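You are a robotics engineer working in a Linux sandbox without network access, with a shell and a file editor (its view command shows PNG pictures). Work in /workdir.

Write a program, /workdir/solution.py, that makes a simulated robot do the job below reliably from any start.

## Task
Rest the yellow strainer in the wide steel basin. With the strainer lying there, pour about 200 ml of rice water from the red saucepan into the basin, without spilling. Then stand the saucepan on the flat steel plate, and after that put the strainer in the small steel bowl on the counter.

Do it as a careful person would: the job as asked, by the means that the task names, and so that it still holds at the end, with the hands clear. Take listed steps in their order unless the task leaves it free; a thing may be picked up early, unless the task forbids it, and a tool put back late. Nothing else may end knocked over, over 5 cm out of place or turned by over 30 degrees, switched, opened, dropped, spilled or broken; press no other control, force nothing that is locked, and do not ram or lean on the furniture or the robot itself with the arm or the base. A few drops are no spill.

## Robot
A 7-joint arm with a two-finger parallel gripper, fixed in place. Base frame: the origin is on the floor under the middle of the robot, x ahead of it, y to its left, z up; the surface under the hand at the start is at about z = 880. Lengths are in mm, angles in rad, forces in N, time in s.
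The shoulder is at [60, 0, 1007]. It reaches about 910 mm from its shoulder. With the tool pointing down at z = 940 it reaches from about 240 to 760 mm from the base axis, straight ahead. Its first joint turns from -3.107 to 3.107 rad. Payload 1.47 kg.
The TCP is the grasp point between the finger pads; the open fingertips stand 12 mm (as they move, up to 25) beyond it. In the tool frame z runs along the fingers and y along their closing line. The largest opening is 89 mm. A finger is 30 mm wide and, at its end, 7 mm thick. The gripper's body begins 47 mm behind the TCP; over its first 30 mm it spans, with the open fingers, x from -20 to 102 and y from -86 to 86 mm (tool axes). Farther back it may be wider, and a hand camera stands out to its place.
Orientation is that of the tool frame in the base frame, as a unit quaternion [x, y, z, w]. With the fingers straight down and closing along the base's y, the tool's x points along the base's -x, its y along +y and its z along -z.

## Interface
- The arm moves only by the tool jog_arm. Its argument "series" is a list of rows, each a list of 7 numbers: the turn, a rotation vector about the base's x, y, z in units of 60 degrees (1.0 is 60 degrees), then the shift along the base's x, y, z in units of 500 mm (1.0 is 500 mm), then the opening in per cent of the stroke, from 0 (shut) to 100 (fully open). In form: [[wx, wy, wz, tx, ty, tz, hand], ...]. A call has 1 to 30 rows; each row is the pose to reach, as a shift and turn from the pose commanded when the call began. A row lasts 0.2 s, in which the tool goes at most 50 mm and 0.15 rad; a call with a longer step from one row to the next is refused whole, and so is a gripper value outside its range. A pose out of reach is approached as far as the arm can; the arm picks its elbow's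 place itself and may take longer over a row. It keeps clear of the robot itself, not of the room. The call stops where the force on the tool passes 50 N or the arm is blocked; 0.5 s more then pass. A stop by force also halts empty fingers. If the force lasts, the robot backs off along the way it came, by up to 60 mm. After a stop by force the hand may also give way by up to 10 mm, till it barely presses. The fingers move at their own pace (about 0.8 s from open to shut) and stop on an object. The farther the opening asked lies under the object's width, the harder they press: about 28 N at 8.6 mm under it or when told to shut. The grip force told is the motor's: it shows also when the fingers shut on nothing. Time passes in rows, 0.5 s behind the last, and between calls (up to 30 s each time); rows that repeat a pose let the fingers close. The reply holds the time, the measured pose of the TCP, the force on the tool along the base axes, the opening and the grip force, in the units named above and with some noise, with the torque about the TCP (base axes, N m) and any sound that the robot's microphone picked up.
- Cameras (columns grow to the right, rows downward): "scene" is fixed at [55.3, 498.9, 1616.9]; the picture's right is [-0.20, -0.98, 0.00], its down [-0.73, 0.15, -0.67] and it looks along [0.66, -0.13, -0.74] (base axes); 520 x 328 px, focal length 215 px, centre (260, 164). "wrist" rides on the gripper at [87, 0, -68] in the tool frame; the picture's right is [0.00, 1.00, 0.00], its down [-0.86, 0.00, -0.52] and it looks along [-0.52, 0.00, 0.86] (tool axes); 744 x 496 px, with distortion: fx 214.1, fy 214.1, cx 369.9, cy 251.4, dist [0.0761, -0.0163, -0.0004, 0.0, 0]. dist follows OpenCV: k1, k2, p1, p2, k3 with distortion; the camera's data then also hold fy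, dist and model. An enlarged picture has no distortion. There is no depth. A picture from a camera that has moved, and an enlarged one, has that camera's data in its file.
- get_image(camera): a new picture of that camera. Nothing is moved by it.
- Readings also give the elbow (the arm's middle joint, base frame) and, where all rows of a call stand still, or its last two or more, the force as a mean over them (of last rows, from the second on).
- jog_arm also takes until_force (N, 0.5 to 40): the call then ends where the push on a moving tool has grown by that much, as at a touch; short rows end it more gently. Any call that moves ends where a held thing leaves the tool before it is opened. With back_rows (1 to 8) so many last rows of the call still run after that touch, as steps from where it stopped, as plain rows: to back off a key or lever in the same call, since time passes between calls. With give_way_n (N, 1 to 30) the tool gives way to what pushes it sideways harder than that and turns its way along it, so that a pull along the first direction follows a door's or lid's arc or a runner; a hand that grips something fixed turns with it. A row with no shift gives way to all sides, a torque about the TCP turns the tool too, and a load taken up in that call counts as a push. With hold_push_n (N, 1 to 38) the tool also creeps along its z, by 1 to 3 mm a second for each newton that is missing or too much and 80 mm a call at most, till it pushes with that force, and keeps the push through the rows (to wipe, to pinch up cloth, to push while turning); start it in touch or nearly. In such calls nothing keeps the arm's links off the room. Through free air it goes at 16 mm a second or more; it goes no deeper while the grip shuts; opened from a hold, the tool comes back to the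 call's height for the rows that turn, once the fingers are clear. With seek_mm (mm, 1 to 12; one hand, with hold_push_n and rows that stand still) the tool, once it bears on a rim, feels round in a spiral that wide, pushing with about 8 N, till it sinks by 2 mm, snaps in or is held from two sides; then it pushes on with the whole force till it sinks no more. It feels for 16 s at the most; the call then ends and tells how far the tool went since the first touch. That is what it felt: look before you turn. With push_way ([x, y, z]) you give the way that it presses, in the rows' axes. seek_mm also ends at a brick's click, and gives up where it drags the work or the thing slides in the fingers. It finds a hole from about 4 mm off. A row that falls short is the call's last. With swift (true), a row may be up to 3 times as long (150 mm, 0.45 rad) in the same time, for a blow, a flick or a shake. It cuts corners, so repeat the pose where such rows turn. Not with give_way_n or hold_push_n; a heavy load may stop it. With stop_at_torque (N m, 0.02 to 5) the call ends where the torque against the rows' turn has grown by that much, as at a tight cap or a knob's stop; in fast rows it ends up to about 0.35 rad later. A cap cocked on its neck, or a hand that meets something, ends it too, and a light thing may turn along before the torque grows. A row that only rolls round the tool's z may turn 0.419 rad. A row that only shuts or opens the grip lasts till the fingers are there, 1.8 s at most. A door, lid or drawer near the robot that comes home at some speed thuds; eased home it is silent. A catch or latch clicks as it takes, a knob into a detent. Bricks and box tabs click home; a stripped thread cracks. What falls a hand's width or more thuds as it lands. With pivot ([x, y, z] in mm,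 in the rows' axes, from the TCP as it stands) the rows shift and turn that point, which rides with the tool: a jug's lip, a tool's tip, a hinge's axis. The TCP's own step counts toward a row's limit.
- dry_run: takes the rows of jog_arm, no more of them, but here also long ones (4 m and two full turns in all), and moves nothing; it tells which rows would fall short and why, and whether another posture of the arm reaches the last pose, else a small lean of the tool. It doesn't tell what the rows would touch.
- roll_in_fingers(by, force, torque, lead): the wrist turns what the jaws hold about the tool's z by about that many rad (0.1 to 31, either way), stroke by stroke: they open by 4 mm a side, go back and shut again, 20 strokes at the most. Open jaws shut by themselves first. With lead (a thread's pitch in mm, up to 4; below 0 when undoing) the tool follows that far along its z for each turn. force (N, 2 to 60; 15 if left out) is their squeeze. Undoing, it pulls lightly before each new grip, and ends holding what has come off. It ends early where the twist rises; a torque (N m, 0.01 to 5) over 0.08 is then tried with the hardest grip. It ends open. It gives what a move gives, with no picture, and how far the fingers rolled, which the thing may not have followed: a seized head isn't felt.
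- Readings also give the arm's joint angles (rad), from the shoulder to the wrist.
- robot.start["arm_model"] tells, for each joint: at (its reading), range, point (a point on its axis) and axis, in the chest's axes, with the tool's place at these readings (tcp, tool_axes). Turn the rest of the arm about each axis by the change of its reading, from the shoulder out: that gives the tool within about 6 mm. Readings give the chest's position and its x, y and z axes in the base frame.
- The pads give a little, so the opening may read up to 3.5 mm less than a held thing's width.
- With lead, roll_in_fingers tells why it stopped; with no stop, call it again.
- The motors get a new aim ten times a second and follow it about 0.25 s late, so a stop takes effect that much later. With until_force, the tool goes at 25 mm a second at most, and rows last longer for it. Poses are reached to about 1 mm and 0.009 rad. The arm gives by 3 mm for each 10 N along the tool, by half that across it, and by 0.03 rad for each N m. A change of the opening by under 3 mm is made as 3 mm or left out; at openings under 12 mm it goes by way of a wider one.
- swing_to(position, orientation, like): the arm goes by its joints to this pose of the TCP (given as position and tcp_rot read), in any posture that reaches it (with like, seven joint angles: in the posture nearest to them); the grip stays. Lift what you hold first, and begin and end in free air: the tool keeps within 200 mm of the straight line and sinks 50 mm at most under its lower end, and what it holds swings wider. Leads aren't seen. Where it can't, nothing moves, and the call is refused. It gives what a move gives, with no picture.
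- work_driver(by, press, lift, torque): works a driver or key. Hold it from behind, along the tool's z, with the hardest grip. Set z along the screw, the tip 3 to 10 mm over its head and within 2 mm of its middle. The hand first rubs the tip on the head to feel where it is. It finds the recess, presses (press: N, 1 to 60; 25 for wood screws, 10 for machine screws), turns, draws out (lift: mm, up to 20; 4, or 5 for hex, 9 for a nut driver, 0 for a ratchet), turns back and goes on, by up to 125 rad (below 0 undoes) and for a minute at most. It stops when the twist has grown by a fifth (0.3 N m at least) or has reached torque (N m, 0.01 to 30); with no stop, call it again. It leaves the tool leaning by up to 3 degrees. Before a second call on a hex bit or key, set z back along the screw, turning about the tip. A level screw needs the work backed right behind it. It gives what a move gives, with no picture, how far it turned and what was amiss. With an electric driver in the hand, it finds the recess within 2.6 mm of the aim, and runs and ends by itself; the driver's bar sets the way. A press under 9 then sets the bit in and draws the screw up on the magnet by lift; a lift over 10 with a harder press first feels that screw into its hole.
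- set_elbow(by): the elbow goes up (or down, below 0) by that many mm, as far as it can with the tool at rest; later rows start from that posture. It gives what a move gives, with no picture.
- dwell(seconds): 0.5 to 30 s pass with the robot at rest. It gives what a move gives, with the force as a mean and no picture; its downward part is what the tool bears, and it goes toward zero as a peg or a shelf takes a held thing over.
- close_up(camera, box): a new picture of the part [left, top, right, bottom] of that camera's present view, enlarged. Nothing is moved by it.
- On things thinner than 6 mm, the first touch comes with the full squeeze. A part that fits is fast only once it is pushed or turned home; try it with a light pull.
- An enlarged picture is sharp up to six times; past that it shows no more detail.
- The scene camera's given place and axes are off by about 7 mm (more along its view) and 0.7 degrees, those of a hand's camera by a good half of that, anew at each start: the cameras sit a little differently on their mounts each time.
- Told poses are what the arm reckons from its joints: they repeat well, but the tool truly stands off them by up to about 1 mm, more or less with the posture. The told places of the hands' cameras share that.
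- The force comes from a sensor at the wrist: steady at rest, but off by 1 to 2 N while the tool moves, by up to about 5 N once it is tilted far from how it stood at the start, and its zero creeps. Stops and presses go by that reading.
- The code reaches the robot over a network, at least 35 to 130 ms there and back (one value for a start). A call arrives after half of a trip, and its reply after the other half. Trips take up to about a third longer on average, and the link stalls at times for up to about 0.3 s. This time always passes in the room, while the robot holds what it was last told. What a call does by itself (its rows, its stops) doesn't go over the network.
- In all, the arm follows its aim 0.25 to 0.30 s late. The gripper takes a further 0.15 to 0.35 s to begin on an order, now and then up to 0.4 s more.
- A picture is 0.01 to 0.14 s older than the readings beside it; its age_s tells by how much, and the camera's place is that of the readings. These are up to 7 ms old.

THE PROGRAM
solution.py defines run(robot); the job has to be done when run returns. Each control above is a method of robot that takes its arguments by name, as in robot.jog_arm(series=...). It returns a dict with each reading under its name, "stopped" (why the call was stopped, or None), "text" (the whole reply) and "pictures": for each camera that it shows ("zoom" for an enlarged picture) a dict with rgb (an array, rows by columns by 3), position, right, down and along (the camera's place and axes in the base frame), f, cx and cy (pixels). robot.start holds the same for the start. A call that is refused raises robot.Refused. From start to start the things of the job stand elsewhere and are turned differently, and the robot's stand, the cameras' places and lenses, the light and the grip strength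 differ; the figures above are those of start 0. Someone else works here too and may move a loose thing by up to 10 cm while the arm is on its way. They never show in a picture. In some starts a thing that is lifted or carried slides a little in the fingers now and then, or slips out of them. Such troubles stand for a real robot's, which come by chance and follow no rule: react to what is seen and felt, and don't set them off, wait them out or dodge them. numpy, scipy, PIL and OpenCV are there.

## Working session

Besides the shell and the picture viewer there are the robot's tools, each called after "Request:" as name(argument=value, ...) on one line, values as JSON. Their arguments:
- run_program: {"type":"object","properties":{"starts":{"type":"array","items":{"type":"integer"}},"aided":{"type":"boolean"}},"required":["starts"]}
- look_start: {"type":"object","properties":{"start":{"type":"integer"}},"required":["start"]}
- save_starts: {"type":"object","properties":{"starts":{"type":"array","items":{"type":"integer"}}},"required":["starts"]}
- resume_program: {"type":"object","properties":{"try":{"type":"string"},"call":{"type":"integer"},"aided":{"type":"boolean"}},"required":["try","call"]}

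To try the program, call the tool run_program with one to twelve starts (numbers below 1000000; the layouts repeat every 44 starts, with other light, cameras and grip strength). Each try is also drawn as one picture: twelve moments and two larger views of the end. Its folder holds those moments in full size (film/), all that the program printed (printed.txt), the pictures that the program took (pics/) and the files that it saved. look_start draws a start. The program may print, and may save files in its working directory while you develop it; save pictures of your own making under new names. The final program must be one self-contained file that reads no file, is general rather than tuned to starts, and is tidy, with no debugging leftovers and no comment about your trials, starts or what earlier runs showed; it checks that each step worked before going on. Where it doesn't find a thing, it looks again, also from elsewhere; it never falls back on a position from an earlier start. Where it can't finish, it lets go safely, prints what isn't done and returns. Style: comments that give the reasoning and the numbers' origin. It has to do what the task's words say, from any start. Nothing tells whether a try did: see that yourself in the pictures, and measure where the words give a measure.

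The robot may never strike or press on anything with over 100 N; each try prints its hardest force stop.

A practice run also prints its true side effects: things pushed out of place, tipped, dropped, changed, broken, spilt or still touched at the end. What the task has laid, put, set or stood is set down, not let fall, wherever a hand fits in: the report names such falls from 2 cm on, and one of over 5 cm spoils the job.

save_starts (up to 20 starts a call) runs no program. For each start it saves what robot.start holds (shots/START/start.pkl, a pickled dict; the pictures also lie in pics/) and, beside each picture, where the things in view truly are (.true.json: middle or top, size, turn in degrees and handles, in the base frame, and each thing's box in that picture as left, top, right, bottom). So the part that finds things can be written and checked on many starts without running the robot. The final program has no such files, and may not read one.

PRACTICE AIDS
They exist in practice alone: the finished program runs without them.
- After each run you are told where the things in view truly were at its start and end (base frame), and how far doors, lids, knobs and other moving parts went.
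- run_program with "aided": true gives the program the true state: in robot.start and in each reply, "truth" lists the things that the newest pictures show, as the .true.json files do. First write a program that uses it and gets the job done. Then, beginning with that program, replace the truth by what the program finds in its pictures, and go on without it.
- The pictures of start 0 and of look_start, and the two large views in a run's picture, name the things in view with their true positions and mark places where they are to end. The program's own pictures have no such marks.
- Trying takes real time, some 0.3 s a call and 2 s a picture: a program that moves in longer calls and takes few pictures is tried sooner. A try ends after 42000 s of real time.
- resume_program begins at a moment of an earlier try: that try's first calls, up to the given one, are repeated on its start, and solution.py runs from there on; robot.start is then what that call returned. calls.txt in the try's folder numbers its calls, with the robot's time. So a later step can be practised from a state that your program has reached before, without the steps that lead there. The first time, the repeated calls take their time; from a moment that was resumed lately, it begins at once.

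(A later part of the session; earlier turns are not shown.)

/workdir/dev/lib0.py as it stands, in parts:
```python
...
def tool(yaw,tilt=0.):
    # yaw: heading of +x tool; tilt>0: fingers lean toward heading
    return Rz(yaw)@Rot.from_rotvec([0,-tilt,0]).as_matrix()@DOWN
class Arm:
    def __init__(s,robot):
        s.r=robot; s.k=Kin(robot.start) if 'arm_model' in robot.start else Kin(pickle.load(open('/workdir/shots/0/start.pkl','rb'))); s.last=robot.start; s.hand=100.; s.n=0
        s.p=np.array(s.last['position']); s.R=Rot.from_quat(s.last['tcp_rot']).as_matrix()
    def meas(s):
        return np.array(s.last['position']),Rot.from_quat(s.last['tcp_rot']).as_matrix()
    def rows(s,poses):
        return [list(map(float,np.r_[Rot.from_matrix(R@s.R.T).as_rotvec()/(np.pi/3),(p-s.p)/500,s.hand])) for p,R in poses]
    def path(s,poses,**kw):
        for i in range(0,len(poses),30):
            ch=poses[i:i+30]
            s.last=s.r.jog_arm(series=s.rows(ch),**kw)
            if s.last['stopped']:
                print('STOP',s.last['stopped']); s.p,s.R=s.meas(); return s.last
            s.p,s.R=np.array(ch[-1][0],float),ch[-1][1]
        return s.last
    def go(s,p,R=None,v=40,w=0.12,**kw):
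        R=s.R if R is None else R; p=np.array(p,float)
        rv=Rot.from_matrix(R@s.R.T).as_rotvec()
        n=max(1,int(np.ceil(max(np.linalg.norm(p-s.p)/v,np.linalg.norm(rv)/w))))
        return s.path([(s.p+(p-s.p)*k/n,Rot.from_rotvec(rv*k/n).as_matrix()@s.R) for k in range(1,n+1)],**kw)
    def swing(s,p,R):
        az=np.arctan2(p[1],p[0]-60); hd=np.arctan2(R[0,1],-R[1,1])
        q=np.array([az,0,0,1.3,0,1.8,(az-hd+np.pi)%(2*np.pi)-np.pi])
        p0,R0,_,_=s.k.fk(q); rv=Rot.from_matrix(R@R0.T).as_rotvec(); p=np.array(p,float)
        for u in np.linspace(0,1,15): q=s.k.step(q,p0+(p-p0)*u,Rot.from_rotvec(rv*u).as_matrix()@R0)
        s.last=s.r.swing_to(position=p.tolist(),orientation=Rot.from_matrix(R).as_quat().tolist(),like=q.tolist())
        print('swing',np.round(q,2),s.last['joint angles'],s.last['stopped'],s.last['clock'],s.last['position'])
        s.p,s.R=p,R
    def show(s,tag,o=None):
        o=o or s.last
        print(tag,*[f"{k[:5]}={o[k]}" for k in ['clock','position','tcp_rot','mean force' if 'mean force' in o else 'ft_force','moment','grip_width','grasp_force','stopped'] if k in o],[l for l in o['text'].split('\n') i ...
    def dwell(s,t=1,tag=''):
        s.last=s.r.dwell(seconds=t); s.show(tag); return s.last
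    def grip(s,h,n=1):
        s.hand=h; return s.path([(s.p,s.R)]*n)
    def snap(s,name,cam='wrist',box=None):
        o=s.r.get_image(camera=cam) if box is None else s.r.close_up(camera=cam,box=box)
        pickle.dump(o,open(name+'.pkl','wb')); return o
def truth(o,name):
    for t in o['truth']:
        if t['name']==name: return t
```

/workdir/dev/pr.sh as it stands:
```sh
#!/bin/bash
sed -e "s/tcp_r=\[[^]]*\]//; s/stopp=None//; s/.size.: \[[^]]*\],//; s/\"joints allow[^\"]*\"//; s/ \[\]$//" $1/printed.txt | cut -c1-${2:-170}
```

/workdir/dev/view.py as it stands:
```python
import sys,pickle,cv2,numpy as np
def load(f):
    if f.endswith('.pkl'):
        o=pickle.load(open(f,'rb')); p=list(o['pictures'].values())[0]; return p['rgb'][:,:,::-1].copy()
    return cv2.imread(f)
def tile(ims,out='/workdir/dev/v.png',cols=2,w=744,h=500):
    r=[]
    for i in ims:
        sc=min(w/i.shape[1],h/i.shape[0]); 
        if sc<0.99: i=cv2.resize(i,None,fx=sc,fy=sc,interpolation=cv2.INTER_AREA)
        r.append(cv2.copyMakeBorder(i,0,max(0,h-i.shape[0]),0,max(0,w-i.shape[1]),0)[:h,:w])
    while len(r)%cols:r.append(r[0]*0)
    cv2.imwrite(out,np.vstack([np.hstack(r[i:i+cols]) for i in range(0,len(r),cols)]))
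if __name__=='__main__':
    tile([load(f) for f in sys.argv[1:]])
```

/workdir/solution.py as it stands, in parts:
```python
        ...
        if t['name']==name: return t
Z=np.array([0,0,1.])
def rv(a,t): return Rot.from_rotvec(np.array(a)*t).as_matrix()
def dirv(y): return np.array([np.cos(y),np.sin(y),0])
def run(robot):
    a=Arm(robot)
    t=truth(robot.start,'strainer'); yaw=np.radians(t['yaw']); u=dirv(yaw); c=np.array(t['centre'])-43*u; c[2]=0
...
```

Request:
run_program(starts=[17], aided=true)

```text
start 17: the program ran to its end; ended at 144 s after 79 calls; force stops 0; side effects: spilled 15 ml or g; saucepan is still touched; something was spilt; picture: runs/008_start17/film.png
truly, at the start (base frame, mm): strainer middle [291.0, -550.0, 900.0], turned -68.0 degrees; steel basin middle [387.0, -223.0, 919.0], turned 4.0 degrees; saucepan middle [517.0, 50.0, 922.0], turned 10.0 degrees; steel plate middle [352.0, 385.0, 890.0], turned -1.0 degrees; steel bowl middle [837.0, -49.0, 906.0], turned 138.0 degrees
truly, at the end (base frame, mm): strainer middle [293.0, -546.0, 900.0], turned -57.0 degrees; steel basin middle [390.0, -226.0, 919.0], turned 9.0 degrees; saucepan middle [445.0, -113.0, 1031.0], turned 10.0 degrees; steel plate middle [352.0, 385.0, 890.0], turned -1.0 degrees; steel bowl middle [837.0, -49.0, 906.0], turned 138.0 degrees; top drawer unit drawer middle [452.0, -225.0, 755.0], slid to 0.0 (shut 0.0, open 475.0)
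truly, parts that move: ceramic hot plate heat dial turns from 210 (shut) to 0 (open) degrees: 210 at the start, 210 to 210 on the way, 210 at the end; top drawer unit drawer slides from 0 (shut) to 475 (open) mm: 0 at the start, 0 to 0 on the way, 0 at the end; second drawer unit drawer slides from 0 (shut) to 475 (open) mm: 0 at the start, 0 to 0 on the way, 0 at the end
.04] grip_=10.8 grasp=26.4 stopp=None ["joints allow a turn about the tool's z of: [3.665, -4.363]"]
th54 clock=125.7 posit=[366.6, -107.2, 1135.5] tcp_r=[0.929, 0.081, -0.031, -0.359] mean =[0.34, 0.35, -4.65] momen=[0.1, 0.18, 0.05] grip_=10.8 grasp=26.9 stopp=None []
th54 clock=128.2 posit=[366.6, -107.2, 1135.5] tcp_r=[0.929, 0.081, -0.031, -0.359] mean =[0.3, 0.39, -4.57] momen=[0.06, 0.16, 0.04] grip_=11.1 grasp=27.1 stopp=None []
{'name': 'saucepan', 'centre': [446.0, -122.0, 1067.0], 'size': [313.0, 161.0, 84.0], 'yaw': 10.0, 'tilt': 53, 'foot_top_z': [977.0, 1157.0], 'handles': [[538.0, -131.0, 1086.0]]}
  56 clock=130.1 posit=[367.1, -111.9, 1136.9] tcp_r=[0.921, 0.079, -0.033, -0.379] ft_fo=[0.6, 0.4, -4.5] momen=[0.05, 0.19, 0.06] grip_=11.1 grasp=26.4 stopp=None ["joints allow a turn about the tool's z of: [3.665, -4.363]"]
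th56 clock=131.7 posit=[366.9, -111.6, 1136.8] tcp_r=[0.922, 0.079, -0.032, -0.378] mean =[0.46, 0.43, -4.53] momen=[0.07, 0.15, 0.05] grip_=11.1 grasp=26.6 stopp=None []
th56 clock=134.2 posit=[366.9, -111.6, 1136.8] tcp_r=[0.922, 0.079, -0.032, -0.379] mean =[0.45, 0.4, -4.55] momen=[0.09, 0.18, 0.06] grip_=11.9 grasp=25.8 stopp=None []
back clock=141.2 posit=[357.2, -55.3, 1050.7] tcp_r=[0.992, 0.087, 0.007, 0.094] mean =[-0.59, 0.3, -4.32] momen=[0.28, 0.1, 0.03] grip_=10.8 grasp=26.5 stopp=None []
back clock=143.8 posit=[357.2, -55.3, 1050.7] tcp_r=[0.992, 0.087, 0.007, 0.094] mean =[-0.58, 0.29, -4.36] momen=[0.27, 0.11, 0.03] grip_=10.8 grasp=26.7 stopp=None []
[{'name': 'strainer', 'centre': [293.0, -546.0, 900.0], 'size': [218.0, 82.0, 40.0], 'yaw': -57.0, 'tilt': 0, 'foot_top_z': [880.0, 920.0], 'handles': [[327.0, -599.0, 918.0]]}, {'name': 'steel basin', 'centre': [390.0, -226.0, 919.0], 'size': [199.0, 199.0, 79.0], 'yaw': 9.0, 'tilt': 0, 'foot_top_z': [880.0, 959.0]}, {'name': 'saucepan', 'centre': [445.0, -113.0, 1031.0], 'size': [313.0, 161.0, 84.0], 'yaw': 10.0, 'tilt': 0, 'foot_top_z': [989.0, 1074.0], 'handles': [[532.0, -97.0, 1062.0]]}, {'name': 'steel plate', 'centre': [352.0, 385.0, 890.0], 'size': [208.0, 208.0, 19.0], 'yaw': -1.0, 'tilt': 0, 'foot_top_z': [880.0, 899.0]}, {'name': 'steel bowl', 'centre': [837.0, -49.0, 906.0], 'size': [132.0, 132.0, 53.0], 'yaw': 138.0, 'tilt': 0, 'foot_top_z': [880.0, 933.0]}, {'name': 'top drawer unit drawer', 'centre': [452.0, -225.0, 755.0], 'handles': [[207.0, -225.0, 773.0]], 'moves': 'slides', 'axis': [-1.0, 0.0, 0.0], 'now': 0.0, 'shut_open': [0.0, 475.0]}]
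```

```bash
cd /workdir; dev/pr.sh runs/008_start17 | grep -v "^  [0-9]" | head -52; cd runs/008_start17;  python3 ../../dev/view.py s0.pkl s3.pkl p48.pkl p1.pkl
```

```text
swing [ 0.12 -0.65  0.02  2.13 -0.06  1.17  0.15] [0.12, -0.649, 0.026, 2.128, -0.059, 1.168, 0.159] None 3.7 [440.0, 45.3, 1200.0]
at clock=11.4 posit=[328.0, -601.6, 933.1]  mean =[-0.23, 0.08, 0.1] momen=[-0.01, -0.03, 0.01] grip_=48.9 grasp=0.0 
grip clock=14.6 posit=[328.0, -601.6, 933.1]  mean =[-0.24, 0.06, 0.1] momen=[-0.02, -0.04, 0.01] grip_=0.0 grasp=22.1 
lift clock=18.1 posit=[327.4, -601.5, 1035.6]  mean =[-0.23, 0.05, 0.0] momen=[-0.01, -0.04, 0.01] grip_=0.0 grasp=21.3 
{'name': 'strainer', 'centre': [293.0, -546.0, 900.0],  'yaw': -57.0, 'tilt': 0, 'foot_top_z': [880.0, 920.0], 'handles': [[327.0, -599.0, 918.0]]}
STOP stopped in row 13: the force on the tool changed by as much as was asked; the commanded pose now lies on the row's line, as far along as the tool got
down clock=26.9 posit=[436.1, -305.0, 985.0]  mean =[-0.52, -0.13, 0.88] momen=[0.06, -0.04, 0.03] grip_=0.0 grasp=21.8 
{'name': 'strainer', 'centre': [293.0, -546.0, 900.0],  'yaw': -57.0, 'tilt': 0, 'foot_top_z': [880.0, 920.0], 'handles': [[327.0, -599.0, 918.0]]} [ 391.03490431 -193.85
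{'name': 'strainer', 'centre': [293.0, -546.0, 900.0],  'yaw': -57.0, 'tilt': 0, 'foot_top_z': [880.0, 920.0], 'handles': [[327.0, -599.0, 918.0]]}
{'name': 'strainer', 'centre': [293.0, -546.0, 900.0],  'yaw': -57.0, 'tilt': 0, 'foot_top_z': [880.0, 920.0], 'handles': [[327.0, -599.0, 918.0]]}
[ 0.03313363 -0.18791018 -0.98162718] [-0.17364818  0.98480775  0.        ]
at clock=37.7 posit=[428.8, 110.8, 940.9]  mean =[-0.66, 0.0, 0.35] momen=[0.02, -0.1, 0.03] grip_=30.8 grasp=0.0 
gripped clock=40.7 posit=[429.1, 109.4, 941.6]  mean =[-0.47, -2.98, 1.65] momen=[0.19, -0.03, -0.01] grip_=10.8 grasp=26.8 
lift clock=46.6 posit=[428.9, 111.2, 1050.7]  mean =[-0.54, 0.01, -8.05] momen=[0.57, 0.14, 0.02] grip_=10.8 grasp=26.3 
{'name': 'saucepan', 'centre': [517.0, 54.0, 1031.0],  'yaw': 10.0, 'tilt': 0, 'foot_top_z': [989.0, 1074.0], 'handles': [[604.0, 70.0, 1063.0]]}
over clock=52.5 posit=[357.6, -55.5, 1051.0]  mean =[-0.62, -0.13, -8.01] momen=[0.62, 0.13, 0.02] grip_=10.8 grasp=26.5 
th10 clock=55.7 posit=[357.6, -55.4, 1078.0]  mean =[-0.31, -0.09, -8.0] momen=[0.58, 0.16, 0.0] grip_=10.8 grasp=26.9 
th10 clock=58.3 posit=[357.6, -55.4, 1078.0]  mean =[-0.32, -0.09, -7.99] momen=[0.55, 0.17, 0.01] grip_=10.8 grasp=27.1 
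th20 clock=61.5 posit=[358.3, -59.8, 1098.9]  mean =[-0.29, -0.14, -8.14] momen=[0.53, 0.15, 0.0] grip_=10.8 grasp=27.0 
th20 clock=64.2 posit=[358.3, -59.8, 1098.9]  mean =[-0.28, -0.08, -8.14] momen=[0.52, 0.16, 0.0] grip_=10.8 grasp=26.8 
th25 clock=67.4 posit=[359.2, -64.0, 1106.1]  mean =[-0.33, 0.0, -8.06] momen=[0.48, 0.14, -0.01] grip_=10.8 grasp=27.2 
th25 clock=70.0 posit=[359.2, -64.0, 1106.1]  mean =[-0.39, -0.01, -8.07] momen=[0.48, 0.14, -0.01] grip_=10.8 grasp=26.8 
th30 clock=73.2 posit=[359.6, -69.3, 1112.3]  mean =[-0.16, -0.13, -7.85] momen=[0.45, 0.19, 0.0] grip_=10.8 grasp=26.3 
th30 clock=75.8 posit=[359.6, -69.3, 1112.3]  mean =[-0.17, -0.11, -7.81] momen=[0.46, 0.16, -0.01] grip_=10.8 grasp=27.4 
th34 clock=79.0 posit=[361.2, -74.0, 1117.4]  mean =[-0.07, 0.13, -7.25] momen=[0.37, 0.18, 0.02] grip_=10.8 grasp=26.7 
th34 clock=81.6 posit=[361.2, -74.0, 1117.4]  mean =[-0.12, 0.13, -7.09] momen=[0.36, 0.15, 0.01] grip_=10.8 grasp=27.1 
th38 clock=84.8 posit=[361.5, -79.9, 1122.2]  mean =[-0.17, 0.25, -6.64] momen=[0.3, 0.13, -0.01] grip_=10.8 grasp=26.1 
th38 clock=87.4 posit=[361.5, -79.9, 1122.2]  mean =[-0.15, 0.28, -6.51] momen=[0.28, 0.15, 0.0] grip_=10.8 grasp=26.8 
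th42 clock=90.6 posit=[363.2, -85.5, 1126.3]  mean =[-0.19, 0.13, -6.08] momen=[0.25, 0.14, -0.01] grip_=10.8 grasp=27.0 
th42 clock=93.2 posit=[363.2, -85.5, 1126.3]  mean =[-0.15, 0.11, -5.98] momen=[0.26, 0.14, -0.02] grip_=10.8 grasp=27.1 
{'name': 'saucepan', 'centre': [446.0, -113.0, 1064.0],  'yaw': 10.0, 'tilt': 41, 'foot_top_z': [979.0, 1149.0], 'handles': [[536.0, -117.0, 1087.0]]}
th44 clock=96.5 posit=[363.3, -88.6, 1128.2]  mean =[0.02, 0.36, -5.82] momen=[0.19, 0.14, 0.0] grip_=10.8 grasp=26.5 
th44 clock=99.1 posit=[363.3, -88.6, 1128.2]  mean =[0.06, 0.37, -5.71] momen=[0.18, 0.16, 0.01] grip_=10.8 grasp=26.8 
th46 clock=102.3 posit=[364.1, -92.5, 1130.2]  mean =[0.22, 0.33, -5.61] momen=[0.17, 0.17, 0.04] grip_=10.8 grasp=27.0 
th46 clock=104.9 posit=[364.1, -92.5, 1130.2]  mean =[0.21, 0.34, -5.59] momen=[0.17, 0.15, 0.02] grip_=10.8 grasp=27.3 
th48 clock=108.1 posit=[364.5, -95.9, 1131.8]  mean =[0.1, 0.2, -5.43] momen=[0.18, 0.17, 0.02] grip_=10.8 grasp=26.6 
th48 clock=110.7 posit=[364.5, -95.8, 1131.8]  mean =[0.1, 0.21, -5.38] momen=[0.19, 0.15, 0.01] grip_=10.8 grasp=26.8 
{'name': 'saucepan', 'centre': [446.0, -117.0, 1066.0],  'yaw': 10.0, 'tilt': 47, 'foot_top_z': [977.0, 1154.0], 'handles': [[537.0, -124.0, 1087.0]]}
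th50 clock=114.0 posit=[365.4, -99.7, 1133.4]  mean =[0.12, 0.36, -5.07] momen=[0.13, 0.16, 0.03] grip_=10.8 grasp=26.6 
th50 clock=116.6 posit=[365.4, -99.7, 1133.4]  mean =[0.13, 0.36, -4.97] momen=[0.13, 0.15, 0.03] grip_=10.8 grasp=26.8 
th52 clock=119.8 posit=[365.6, -103.5, 1135.3]  mean =[0.35, 0.35, -4.87] momen=[0.11, 0.18, 0.05] grip_=10.8 grasp=26.9 
th52 clock=122.5 posit=[365.7, -103.5, 1135.3]  mean =[0.34, 0.36, -4.81] momen=[0.11, 0.17, 0.05] grip_=10.8 grasp=27.1 
th54 clock=125.7 posit=[366.6, -107.2, 1135.5]  mean =[0.34, 0.35, -4.65] momen=[0.1, 0.18, 0.05] grip_=10.8 grasp=26.9 
th54 clock=128.2 posit=[366.6, -107.2, 1135.5]  mean =[0.3, 0.39, -4.57] momen=[0.06, 0.16, 0.04] grip_=11.1 grasp=27.1 
{'name': 'saucepan', 'centre': [446.0, -122.0, 1067.0],  'yaw': 10.0, 'tilt': 53, 'foot_top_z': [977.0, 1157.0], 'handles': [[538.0, -131.0, 1086.0]]}
th56 clock=131.7 posit=[366.9, -111.6, 1136.8]  mean =[0.46, 0.43, -4.53] momen=[0.07, 0.15, 0.05] grip_=11.1 grasp=26.6 
th56 clock=134.2 posit=[366.9, -111.6, 1136.8]  mean =[0.45, 0.4, -4.55] momen=[0.09, 0.18, 0.06] grip_=11.9 grasp=25.8 
back clock=141.2 posit=[357.2, -55.3, 1050.7]  mean =[-0.59, 0.3, -4.32] momen=[0.28, 0.1, 0.03] grip_=10.8 grasp=26.5 
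back clock=143.8 posit=[357.2, -55.3, 1050.7]  mean =[-0.58, 0.29, -4.36] momen=[0.27, 0.11, 0.03] grip_=10.8 grasp=26.7 
[{'name': 'strainer', 'centre': [293.0, -546.0, 900.0],  'yaw': -57.0, 'tilt': 0, 'foot_top_z': [880.0, 920.0], 'handles': [[327.0, -599.0, 918.0]]}, {'name': 'steel basi
```

View /workdir/dev/v.png

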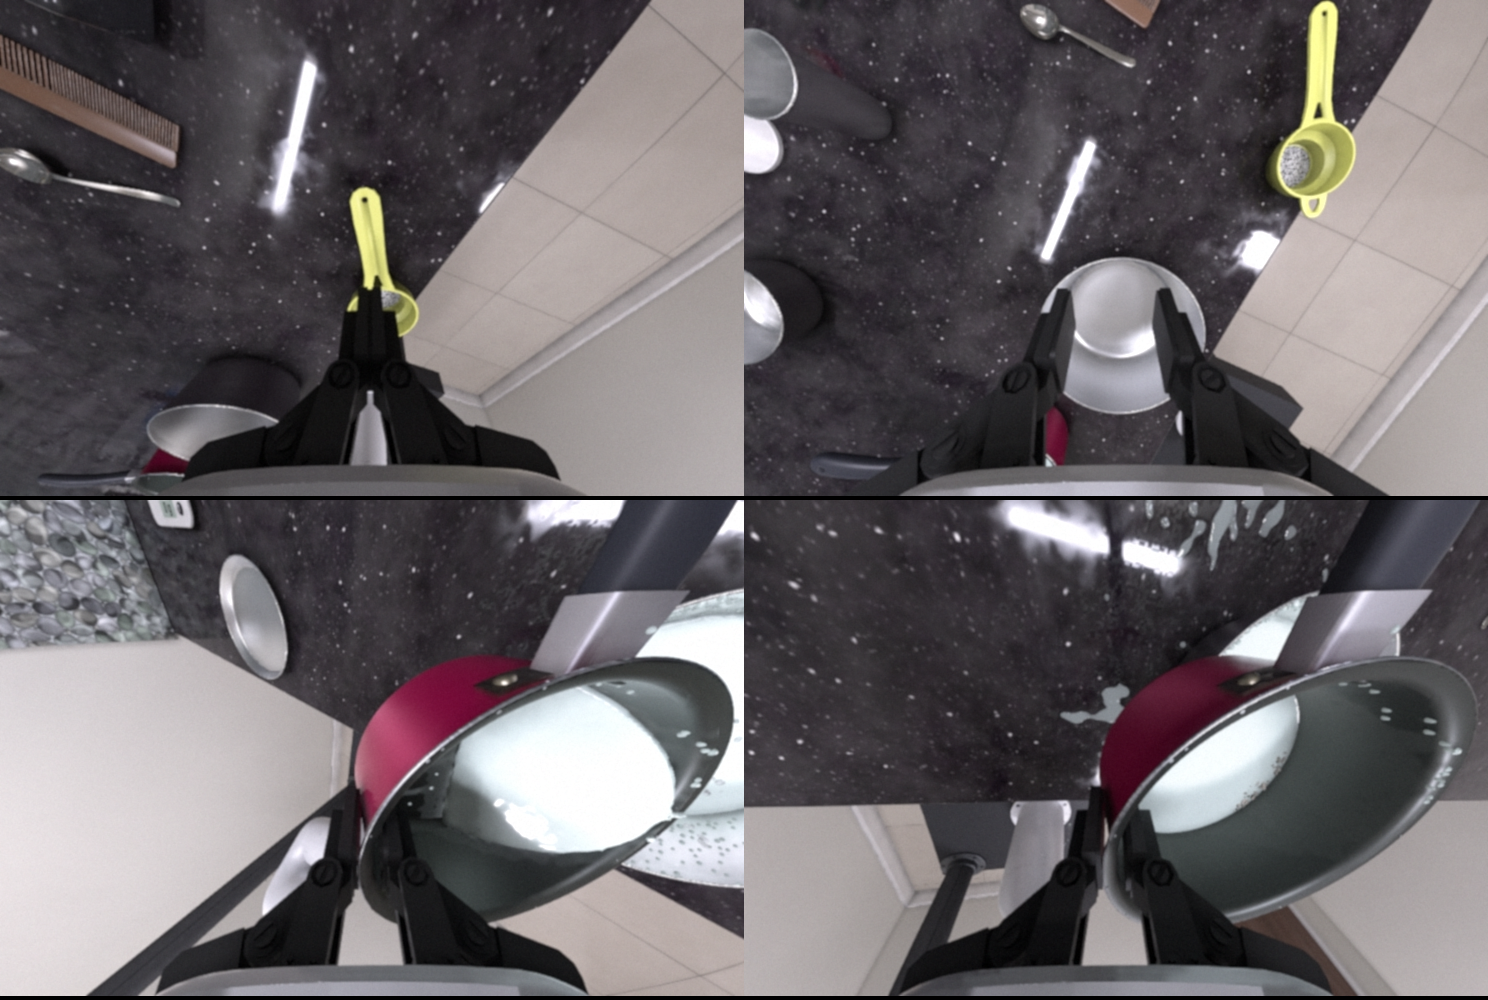

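```bash
cd /workdir/runs/008_start17; ls film; python3 -c "
import cv2
im=cv2.imread('film.png'); print(im.shape); cv2.imwrite('/workdir/dev/v.png',im[400:])"; head -5 calls.txt; grep -n "" calls.txt | sed -n '14,30p'
```

```text
00_0s.png
01_15s.png
02_27s.png
03_39s.png
04_52s.png
05_64s.png
06_82s.png
07_93s.png
08_105s.png
09_117s.png
10_132s.png
11_144s.png
(1000, 1280, 3)
1 3.7 s swing_to
2 8.2 s jog_arm
3 9.8 s jog_arm
4 11.4 s dwell
5 13.1 s jog_arm
14:14 27.0 s get_image
15:15 28.4 s jog_arm
16:16 28.5 s get_image
17:17 30.6 s jog_arm
18:18 30.7 s get_image
19:19 33.7 s jog_arm
20:20 34.9 s jog_arm
21:21 36.1 s jog_arm
22:22 37.7 s dwell
23:23 39.1 s jog_arm
24:24 40.7 s dwell
25:25 42.1 s jog_arm
26:26 44.0 s jog_arm
27:27 46.6 s dwell
28:28 46.6 s get_image
29:29 49.9 s jog_arm
30:30 52.5 s dwell
```

View /workdir/dev/v.png

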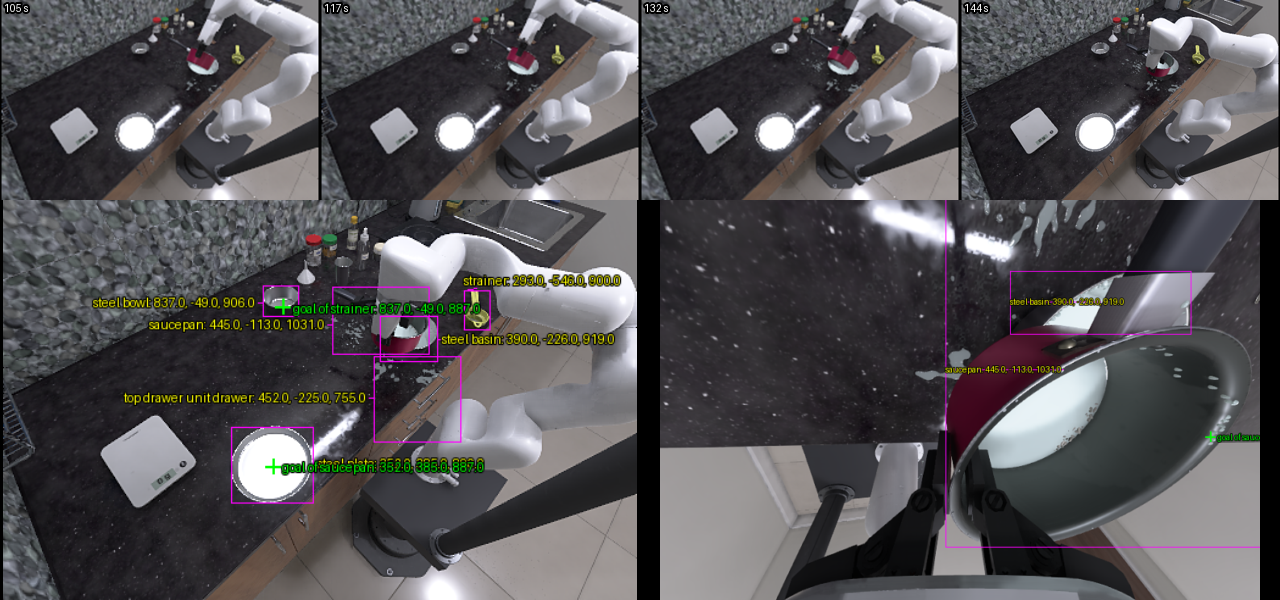

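```bash
cd /workdir; python3 - <<'E'
s=open('dev/lib0.py').read()
s=s.replace("""            s.last=s.r.jog_arm(series=s.rows(ch),**kw)
            if s.last['stopped']:
                print('STOP',s.last['stopped']);""","""            q0=s.last['joint angles']; s.last=s.r.jog_arm(series=s.rows(ch),**kw)
            LOG.append((q0,(s.p,s.R),ch,s.last['joint angles'],s.last['text'])); pickle.dump(LOG,open('log.pkl','wb'))
            if s.last['stopped'] or 'out of reach' in s.last['text']:
                print('STOP',(s.last['stopped'] or '')[:40],[l for l in s.last['text'].split('\\n') if 'out of' in l],s.last['joint angles']);""")
s=s.replace("class Arm:","LOG=[]\nZ=np.array([0,0,1.])\ndef rv(a,t): return Rot.from_rotvec(np.array(a)*t).as_matrix()\ndef dirv(y): return np.array([np.cos(y),np.sin(y),0])\nclass Arm:")
open('dev/lib0.py','w').write(s)
E
cat dev/lib0.py > solution.py; cat >> solution.py <<'E'
def run(robot):
    a=Arm(robot)
    t=truth(robot.start,'strainer'); yaw=np.radians(t['yaw']); u=dirv(yaw); c=np.array(t['centre'])-43*u; c[2]=0
    b=np.array(truth(robot.start,'steel basin')['centre']); b[2]=0
    tp=truth(robot.start,'saucepan')
    S=130
    g=c+S*u
    a.swing([440,45,1200],tool(0,0.5)); a.hand=55
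    a.go([440,-250,1150],tool(-0.5,0.2)); print(a.last['joint angles'])
    a.go(g+1050*Z,tool(yaw,0)); print(a.last['joint angles'])
    a.go(g+927*Z,v=30); a.dwell(1,'at'); a.grip(0); a.dwell(1,'grip')
    a.go(g+1030*Z,v=20); a.dwell(1,'lift'); o=a.snap('s0'); print(truth(o,'strainer'))
    # cup-top centre in tool frame
    loc=a.R.T@(c+920*Z-(g+927*Z))
    R=tool(yaw,np.radians(20))
    a.go(b+1030*Z-R@loc,R); a.go(b+945*Z-R@loc,R,v=20); a.go(b+915*Z-R@loc,R,v=1.5,until_force=1.0); a.dwell(1,'down'); o=a.snap('s1'); print(truth(o,'strainer'), a.p+R@loc)
    a.grip(50); o=a.snap('s2'); print(truth(o,'strainer'))
    a.go(a.p+120*Z,v=20); o=a.snap('s3'); print(truth(o,'strainer'))
    yaw=np.radians(tp['yaw']); u=dirv(yaw); c=np.array(tp['centre'])-76*u; c[2]=0
    n=dirv(yaw+np.pi/2)
    R0=rv(u,-np.radians(11))@tool(yaw,0); g=c+77*n+941*Z
    a.hand=35
    a.go(g+140*Z,R0); a.go(g-60*R0[:,2]); a.go(g,v=20); a.dwell(1,'at'); a.grip(0); a.dwell(1,'gripped')
    a.go(g+20*Z,v=5); a.go(g+110*Z,v=15); a.dwell(2,'lift'); o=a.snap('p0'); print(truth(o,'saucepan'))
    lip=R0.T@(c-80*n+955*Z-g)
    a.go(b+1065*Z-R0@lip,R0,v=15); a.dwell(2,'over'); print(a.last['joint angles'])
E
```

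```text
(no output)
```

Request:
run_program(starts=[17], aided=true)

```text
start 17: the program ran to its end; ended at 52 s after 31 calls; force stops 0; side effects: saucepan is still touched; picture: runs/009_start17/film.png
truly, at the start (base frame, mm): strainer middle [291.0, -550.0, 900.0], turned -68.0 degrees; steel basin middle [387.0, -223.0, 919.0], turned 4.0 degrees; saucepan middle [517.0, 50.0, 922.0], turned 10.0 degrees; steel plate middle [352.0, 385.0, 890.0], turned -1.0 degrees; steel bowl middle [837.0, -49.0, 906.0], turned 138.0 degrees
truly, at the end (base frame, mm): steel basin middle [387.0, -223.0, 919.0], turned 4.0 degrees; saucepan middle [446.0, -127.0, 1031.0], turned 10.0 degrees; steel plate middle [352.0, 385.0, 890.0], turned -1.0 degrees; steel bowl middle [837.0, -49.0, 906.0], turned 138.0 degrees; top drawer unit drawer middle [452.0, -225.0, 755.0], slid to 0.0 (shut 0.0, open 475.0)
truly, parts that move: top drawer unit drawer slides from 0 (shut) to 475 (open) mm: 0 at the start, 0 to 0 on the way, 0 at the end; ceramic hot plate heat dial turns from 210 (shut) to 0 (open) degrees: 210 at the start, 210 to 210 on the way, 210 at the end; second drawer unit drawer slides from 0 (shut) to 475 (open) mm: 0 at the start, 0 to 0 on the way, 0 at the end
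6] momen=[0.0, -0.06, 0.01] grip_=48.9 grasp=0.0 stopp=None []
grip clock=15.2 posit=[324.0, -630.6, 927.0] tcp_r=[0.845, -0.535, 0.009, 0.003] mean =[-0.44, -0.04, 0.06] momen=[0.0, -0.07, 0.01] grip_=25.1 grasp=26.8 stopp=None []
STOP  ['out of reach, approached as far as the arm can: row 5 (row 5: the arm is stretched; short by 10.0 mm and 0.0 rad)'] [-1.059, 1.002, -0.492, 0.457, 0.422, 1.71, -0.141]
lift clock=18.4 posit=[323.1, -628.5, 1004.0] tcp_r=[0.845, -0.535, 0.009, 0.003] mean =[-0.21, -0.16, -0.24] momen=[0.01, -0.05, 0.0] grip_=25.1 grasp=26.8 stopp=None []
{'name': 'strainer', 'centre': [285.0, -550.0, 977.0], 'size': [218.0, 82.0, 40.0], 'yaw': -64.0, 'tilt': 0, 'foot_top_z': [957.0, 997.0], 'handles': [[312.0, -606.0, 995.0]]}
STOP stopped in row 11: the force on the tool [] [-0.213, -0.127, -0.468, 2.229, -0.326, 0.744, 0.707]
down clock=27.1 posit=[426.3, -337.8, 979.8] tcp_r=[0.818, -0.549, 0.144, 0.096] mean =[-0.53, 0.18, 0.63] momen=[0.03, -0.03, 0.03] grip_=25.1 grasp=27.0 stopp=None []
{'name': 'strainer', 'centre': [398.0, -270.0, 926.0], 'size': [218.0, 82.0, 40.0], 'yaw': -67.0, 'tilt': 19, 'foot_top_z': [872.0, 980.0], 'handles': [[418.0, -319.0, 963.0]]} [ 388.03051024 -223.0930916   930.91211236]
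{'name': 'strainer', 'centre': [398.0, -270.0, 926.0], 'size': [218.0, 82.0, 40.0], 'yaw': -68.0, 'tilt': 19, 'foot_top_z': [871.0, 981.0], 'handles': [[418.0, -319.0, 963.0]]}
{'name': 'strainer', 'centre': [398.0, -270.0, 926.0], 'size': [218.0, 82.0, 40.0], 'yaw': -68.0, 'tilt': 19, 'foot_top_z': [871.0, 981.0], 'handles': [[418.0, -319.0, 963.0]]}
at clock=37.6 posit=[428.3, 112.6, 941.1] tcp_r=[0.991, 0.088, 0.009, 0.096] mean =[-0.56, 0.0, 0.28] momen=[0.0, -0.07, 0.02] grip_=31.3 grasp=0.0 stopp=None []
gripped clock=40.4 posit=[428.7, 110.9, 942.4] tcp_r=[0.992, 0.086, 0.01, 0.094] mean =[-0.39, -3.07, 1.96] momen=[0.18, -0.1, -0.01] grip_=10.8 grasp=27.4 stopp=None []
lift clock=46.2 posit=[427.6, 112.3, 1051.0] tcp_r=[0.992, 0.086, 0.012, 0.094] mean =[-0.49, -0.25, -8.12] momen=[0.62, 0.16, 0.02] grip_=10.8 grasp=26.9 stopp=None []
{'name': 'saucepan', 'centre': [516.0, 55.0, 1031.0], 'size': [313.0, 161.0, 84.0], 'yaw': 10.0, 'tilt': 0, 'foot_top_z': [988.0, 1074.0], 'handles': [[603.0, 70.0, 1062.0]]}
over clock=52.2 posit=[358.6, -68.6, 1050.9] tcp_r=[0.991, 0.087, 0.009, 0.097] mean =[-0.59, 0.01, -7.97] momen=[0.58, 0.15, 0.02] grip_=10.8 grasp=27.5 stopp=None []
[0.176, -0.663, -0.188, 2.384, -0.314, 1.391, -0.096]
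```

```bash
cd /workdir
cat > dev/pour1.py <<'E'
def lipz(th,dl,margin=8):
    # lowest lip height clearing basin rim and strainer cup
    al=np.linspace(0,2*np.pi,90); P=[np.c_[99.5*np.cos(al),99.5*np.sin(al),959+0*al],np.c_[41*np.cos(al),41*np.sin(al),946+0*al]]
    P=np.vstack(P); c,s=np.cos(th),np.sin(th)
    for z in np.arange(1070,950,-1.):
        d=P[:,0]-dl; h=P[:,2]-z
        x=d*c-h*s+80; zz=d*s+h*c+75
        r=np.hypot(x,P[:,1])-np.interp(zz,[0,68,75],[71,75,80.5]); e=np.maximum(-zz,zz-75)
        sd=np.where((r>0)&(e>0),np.hypot(r,e),np.maximum(r,e))
        if sd.min()<margin: return z+1
def run(robot):
    a=Arm(robot); a.hand=0
    b=np.array([387,-223,0.]); yaw=np.radians(10); u=dirv(yaw); n=dirv(yaw+np.pi/2)
    R0=a.R; lip=R0.T@(b+1065*Z-a.p)
    def at(th):
        R=rv(u,np.radians(th))@R0; return b-DL*n+(lipz(np.radians(th),DL)+UP)*Z-R@lip,R
    print([lipz(np.radians(t),DL) for t in (0,10,20,30,40,50)])
    a.go(*at(0),v=10); a.path([at(x) for x in np.linspace(0,24,13)[1:]]); a.dwell(1,'24')
    a.path([at(x) for x in np.linspace(24,43,int(19/RATE/0.2)+1)[1:]]); a.show('43'); a.snap('p0'); a.dwell(WAIT,'43'); a.snap('p1')
    a.path([at(x) for x in np.linspace(43,24,8)[1:]]); a.dwell(2,'24')
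    a.path([at(x) for x in np.linspace(24,0,8)[1:]]);  a.dwell(1,'0')
    a.go(a.p+100*n+60*Z,v=15); o=a.snap('sc',cam='scene',box=[270,30,400,112]); print([t for t in o['truth'] if t['name'] in('strainer','steel basin')])
E
(cat dev/lib0.py; echo "DL,UP,RATE,WAIT=0,0,3.,2"; cat dev/pour1.py) > solution.py
```

```text
(no output)
```

Request:
resume_program(try="009_start17", call=31, aided=true)

```text
start 17: the program ran to its end; ended at 79 s after 14 calls; force stops 0; side effects: saucepan is still touched; picture: runs/010_start17/film.png
truly, at the start (base frame, mm): strainer middle [291.0, -550.0, 900.0], turned -68.0 degrees; steel basin middle [387.0, -223.0, 919.0], turned 4.0 degrees; saucepan middle [517.0, 50.0, 922.0], turned 10.0 degrees; steel plate middle [352.0, 385.0, 890.0], turned -1.0 degrees; steel bowl middle [837.0, -49.0, 906.0], turned 138.0 degrees
truly, at the end (base frame, mm): strainer middle [398.0, -270.0, 926.0], turned -68.0 degrees; steel basin middle [387.0, -223.0, 919.0], turned 4.0 degrees; saucepan middle [429.0, -28.0, 1067.0], turned 10.0 degrees; steel plate middle [352.0, 385.0, 890.0], turned -1.0 degrees; steel bowl middle [837.0, -49.0, 906.0], turned 138.0 degrees; top drawer unit drawer middle [452.0, -225.0, 755.0], slid to 0.0 (shut 0.0, open 475.0)
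truly, parts that move: top drawer unit drawer slides from 0 (shut) to 475 (open) mm: 0 at the start, 0 to 0 on the way, 0 at the end; ceramic hot plate heat dial turns from 210 (shut) to 0 (open) degrees: 210 at the start, 210 to 210 on the way, 210 at the end; spray button slides from 0 (shut) to 6 (open) mm: -0 at the start, -0 to -0 on the way, -0 at the end; second drawer unit drawer slides from 0 (shut) to 475 (open) mm: 0 at the start, 0 to 0 on the way, 0 at the end
[np.float64(1042.0), np.float64(1031.0), np.float64(1021.0), np.float64(1014.0), np.float64(999.0), np.float64(989.0)]
24 clock=58.0 posit=[360.2, -76.4, 1070.8] tcp_r=[0.99, 0.084, -0.009, -0.113] mean =[-0.25, -0.09, -8.09] momen=[0.49, 0.16, 0.0] grip_=10.8 grasp=26.6 stopp=None []
43 clock=65.5 posit=[364.2, -100.7, 1093.6] tcp_r=[0.958, 0.083, -0.023, -0.273] ft_fo=[0.1, 0.0, -5.9] momen=[0.25, 0.18, 0.02] grip_=10.8 grasp=26.7 stopp=None ["joints allow a turn about the tool's z of: [3.84, -4.189]"]
43 clock=68.2 posit=[364.6, -101.1, 1093.8] tcp_r=[0.958, 0.083, -0.023, -0.273] mean =[0.04, 0.1, -5.68] momen=[0.22, 0.14, 0.0] grip_=10.8 grasp=26.9 stopp=None []
24 clock=73.0 posit=[360.4, -76.0, 1070.9] tcp_r=[0.99, 0.085, -0.007, -0.113] mean =[-0.38, -0.01, -5.48] momen=[0.32, 0.11, -0.01] grip_=10.8 grasp=26.4 stopp=None []
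0 clock=76.6 posit=[359.3, -68.5, 1028.3] tcp_r=[0.992, 0.086, 0.009, 0.094] mean =[-0.64, -0.1, -5.56] momen=[0.43, 0.1, 0.02] grip_=10.8 grasp=26.6 stopp=None []
[{'name': 'strainer', 'centre': [398.0, -270.0, 926.0], 'size': [218.0, 82.0, 40.0], 'yaw': -68.0, 'tilt': 19, 'foot_top_z': [871.0, 981.0], 'handles': [[418.0, -319.0, 963.0]]}, {'name': 'steel basin', 'centre': [387.0, -223.0, 919.0], 'size': [199.0, 199.0, 79.0], 'yaw': 4.0, 'tilt': 0, 'foot_top_z': [880.0, 959.0]}]
```

```bash
cd /workdir/runs/010_start17; python3 - <<'E'
import sys; sys.path.insert(0,'/workdir/dev')
from view import *
tile([load(f) for f in ['p0.pkl','sc.pkl']])
E
```

```text
(no output)
```

View /workdir/dev/v.png

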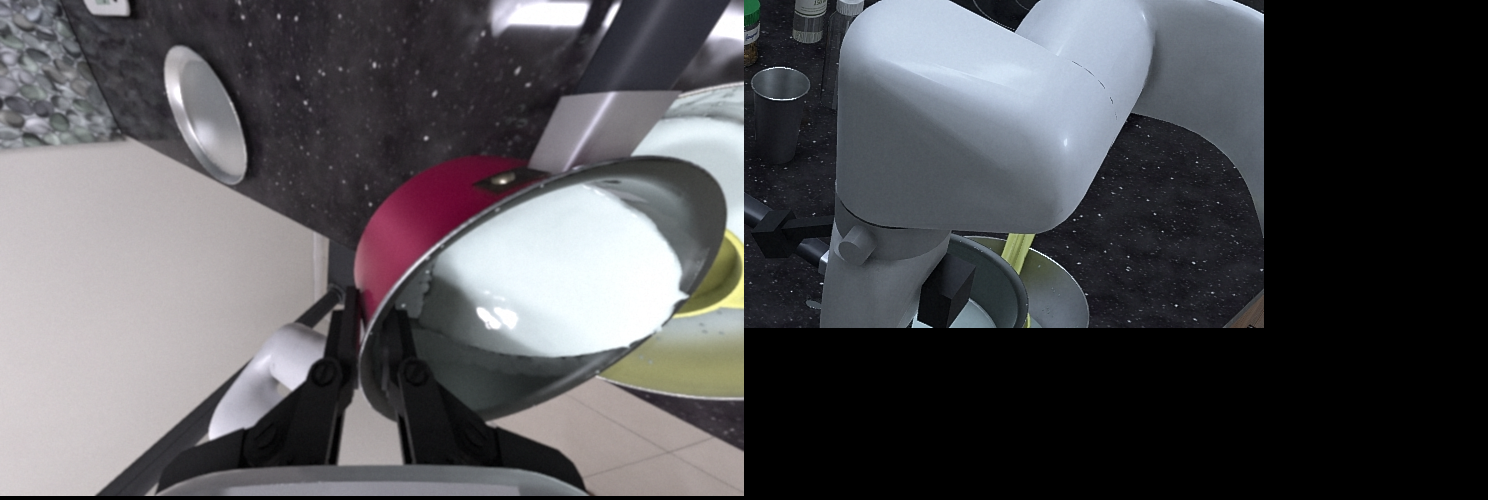

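```bash
cd /workdir
cat dev/lib0.py > solution.py; cat >> solution.py <<'E'
def run(robot):
    a=Arm(robot); a.hand=0
    u=dirv(np.radians(10)); p=a.p.copy()+20*Z; R=a.R
    def w(tag):
        o=robot.dwell(seconds=1); a.last=o; print(tag,o['clock'],o['mean force'],o['moment'])
    for k in range(3):
        for name,d in [('z+',Z),('z-',-Z),('x+',dirv(0)),('y+',dirv(1.57))]:
            a.go(p+10*d,R,v=5); a.go(p,R,v=5); w(name)
    for k in range(2):
        for th in (8,-8):
            a.go(p,rv(u,np.radians(th))@R,w=.03); w(f'at{th}'); a.go(p,R,w=.03); w(f'from{th}')
    for k in range(6):
        a.go(a.p+3*Z); w('up3')
    for k in range(6):
        a.go(a.p+20*Z,v=10); w('up20')
    for k in range(4):
        robot.dwell(seconds=15); w('wait')
E
```

```text
(no output)
```

Request:
resume_program(try="009_start17", call=31)

```text
start 17: the program ran to its end; ended at 223 s after 84 calls; force stops 0; side effects: saucepan is still touched; picture: runs/011_start17/film.png
truly, at the start (base frame, mm): strainer middle [291.0, -550.0, 900.0], turned -68.0 degrees; steel basin middle [387.0, -223.0, 919.0], turned 4.0 degrees; saucepan middle [517.0, 50.0, 922.0], turned 10.0 degrees; steel plate middle [352.0, 385.0, 890.0], turned -1.0 degrees; steel bowl middle [837.0, -49.0, 906.0], turned 138.0 degrees
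truly, at the end (base frame, mm): strainer middle [398.0, -270.0, 926.0], turned -68.0 degrees; steel basin middle [387.0, -223.0, 919.0], turned 4.0 degrees; saucepan middle [446.0, -126.0, 1188.0], turned 10.0 degrees; steel plate middle [352.0, 385.0, 890.0], turned -1.0 degrees; steel bowl middle [837.0, -49.0, 906.0], turned 138.0 degrees
truly, parts that move: top drawer unit drawer slides from 0 (shut) to 475 (open) mm: 0 at the start, 0 to 0 on the way, 0 at the end; ceramic hot plate heat dial turns from 210 (shut) to 0 (open) degrees: 210 at the start, 210 to 210 on the way, 210 at the end; spray button slides from 0 (shut) to 6 (open) mm: -0 at the start, -0 to -0 on the way, -0 at the end; second drawer unit drawer slides from 0 (shut) to 475 (open) mm: 0 at the start, 0 to 0 on the way, 0 at the end
z+ 56.6 [-0.68, -0.24, -7.88] [0.61, 0.11, 0.02]
z- 60.2 [-0.54, -0.24, -8.11] [0.62, 0.14, 0.01]
x+ 63.8 [-0.45, -0.16, -7.81] [0.6, 0.17, 0.02]
y+ 67.9 [-0.71, 0.09, -7.93] [0.57, 0.13, 0.03]
z+ 71.5 [-0.71, -0.14, -7.64] [0.61, 0.13, 0.02]
z- 75.2 [-0.76, -0.16, -7.89] [0.61, 0.1, 0.04]
x+ 78.8 [-0.6, 0.07, -7.98] [0.57, 0.14, 0.02]
y+ 82.8 [-0.83, 0.22, -7.94] [0.54, 0.1, 0.03]
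z+ 86.5 [-0.73, 0.07, -7.97] [0.56, 0.1, 0.03]
z- 90.0 [-0.89, 0.07, -8.09] [0.57, 0.11, 0.02]
x+ 93.7 [-0.67, 0.12, -8.28] [0.55, 0.13, 0.03]
y+ 97.7 [-0.68, 0.28, -8.06] [0.55, 0.12, 0.02]
at8 100.9 [-0.52, 0.25, -8.19] [0.5, 0.14, 0.0]
from8 104.1 [-0.62, 0.15, -8.14] [0.56, 0.11, 0.03]
at-8 107.3 [-0.72, -0.05, -8.27] [0.57, 0.13, 0.04]
from-8 110.6 [-0.64, 0.31, -8.25] [0.52, 0.11, 0.02]
at8 113.8 [-0.52, 0.29, -8.25] [0.52, 0.14, 0.01]
from8 117.0 [-0.59, -0.01, -8.26] [0.56, 0.14, 0.02]
at-8 120.2 [-0.78, 0.13, -8.29] [0.56, 0.09, 0.05]
from-8 123.4 [-0.62, 0.02, -8.32] [0.58, 0.15, 0.01]
up3 126.0 [-0.68, 0.12, -8.41] [0.53, 0.09, 0.02]
up3 128.4 [-0.66, 0.12, -8.48] [0.57, 0.11, 0.02]
up3 130.8 [-0.78, 0.3, -8.38] [0.53, 0.09, 0.02]
up3 133.4 [-0.75, 0.21, -8.26] [0.52, 0.12, 0.02]
up3 135.8 [-0.79, 0.33, -8.32] [0.53, 0.11, 0.03]
up3 138.3 [-0.79, 0.26, -8.35] [0.53, 0.11, 0.03]
up20 140.9 [-0.75, 0.37, -8.27] [0.51, 0.12, 0.02]
up20 143.6 [-0.64, 0.35, -8.29] [0.53, 0.14, 0.02]
up20 146.2 [-0.59, 0.21, -8.42] [0.53, 0.12, 0.02]
up20 148.8 [-0.57, 0.26, -8.1] [0.52, 0.15, 0.02]
up20 151.4 [-0.64, 0.38, -8.04] [0.53, 0.12, 0.02]
up20 154.0 [-0.59, 0.3, -8.33] [0.55, 0.14, 0.01]
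wait 171.2 [-0.45, 0.32, -8.38] [0.52, 0.14, 0.02]
wait 188.3 [-0.52, 0.29, -8.27] [0.52, 0.14, 0.02]
wait 205.5 [-0.53, 0.34, -8.14] [0.54, 0.12, 0.02]
wait 222.7 [-0.55, 0.36, -7.96] [0.52, 0.15, 0.02]
```

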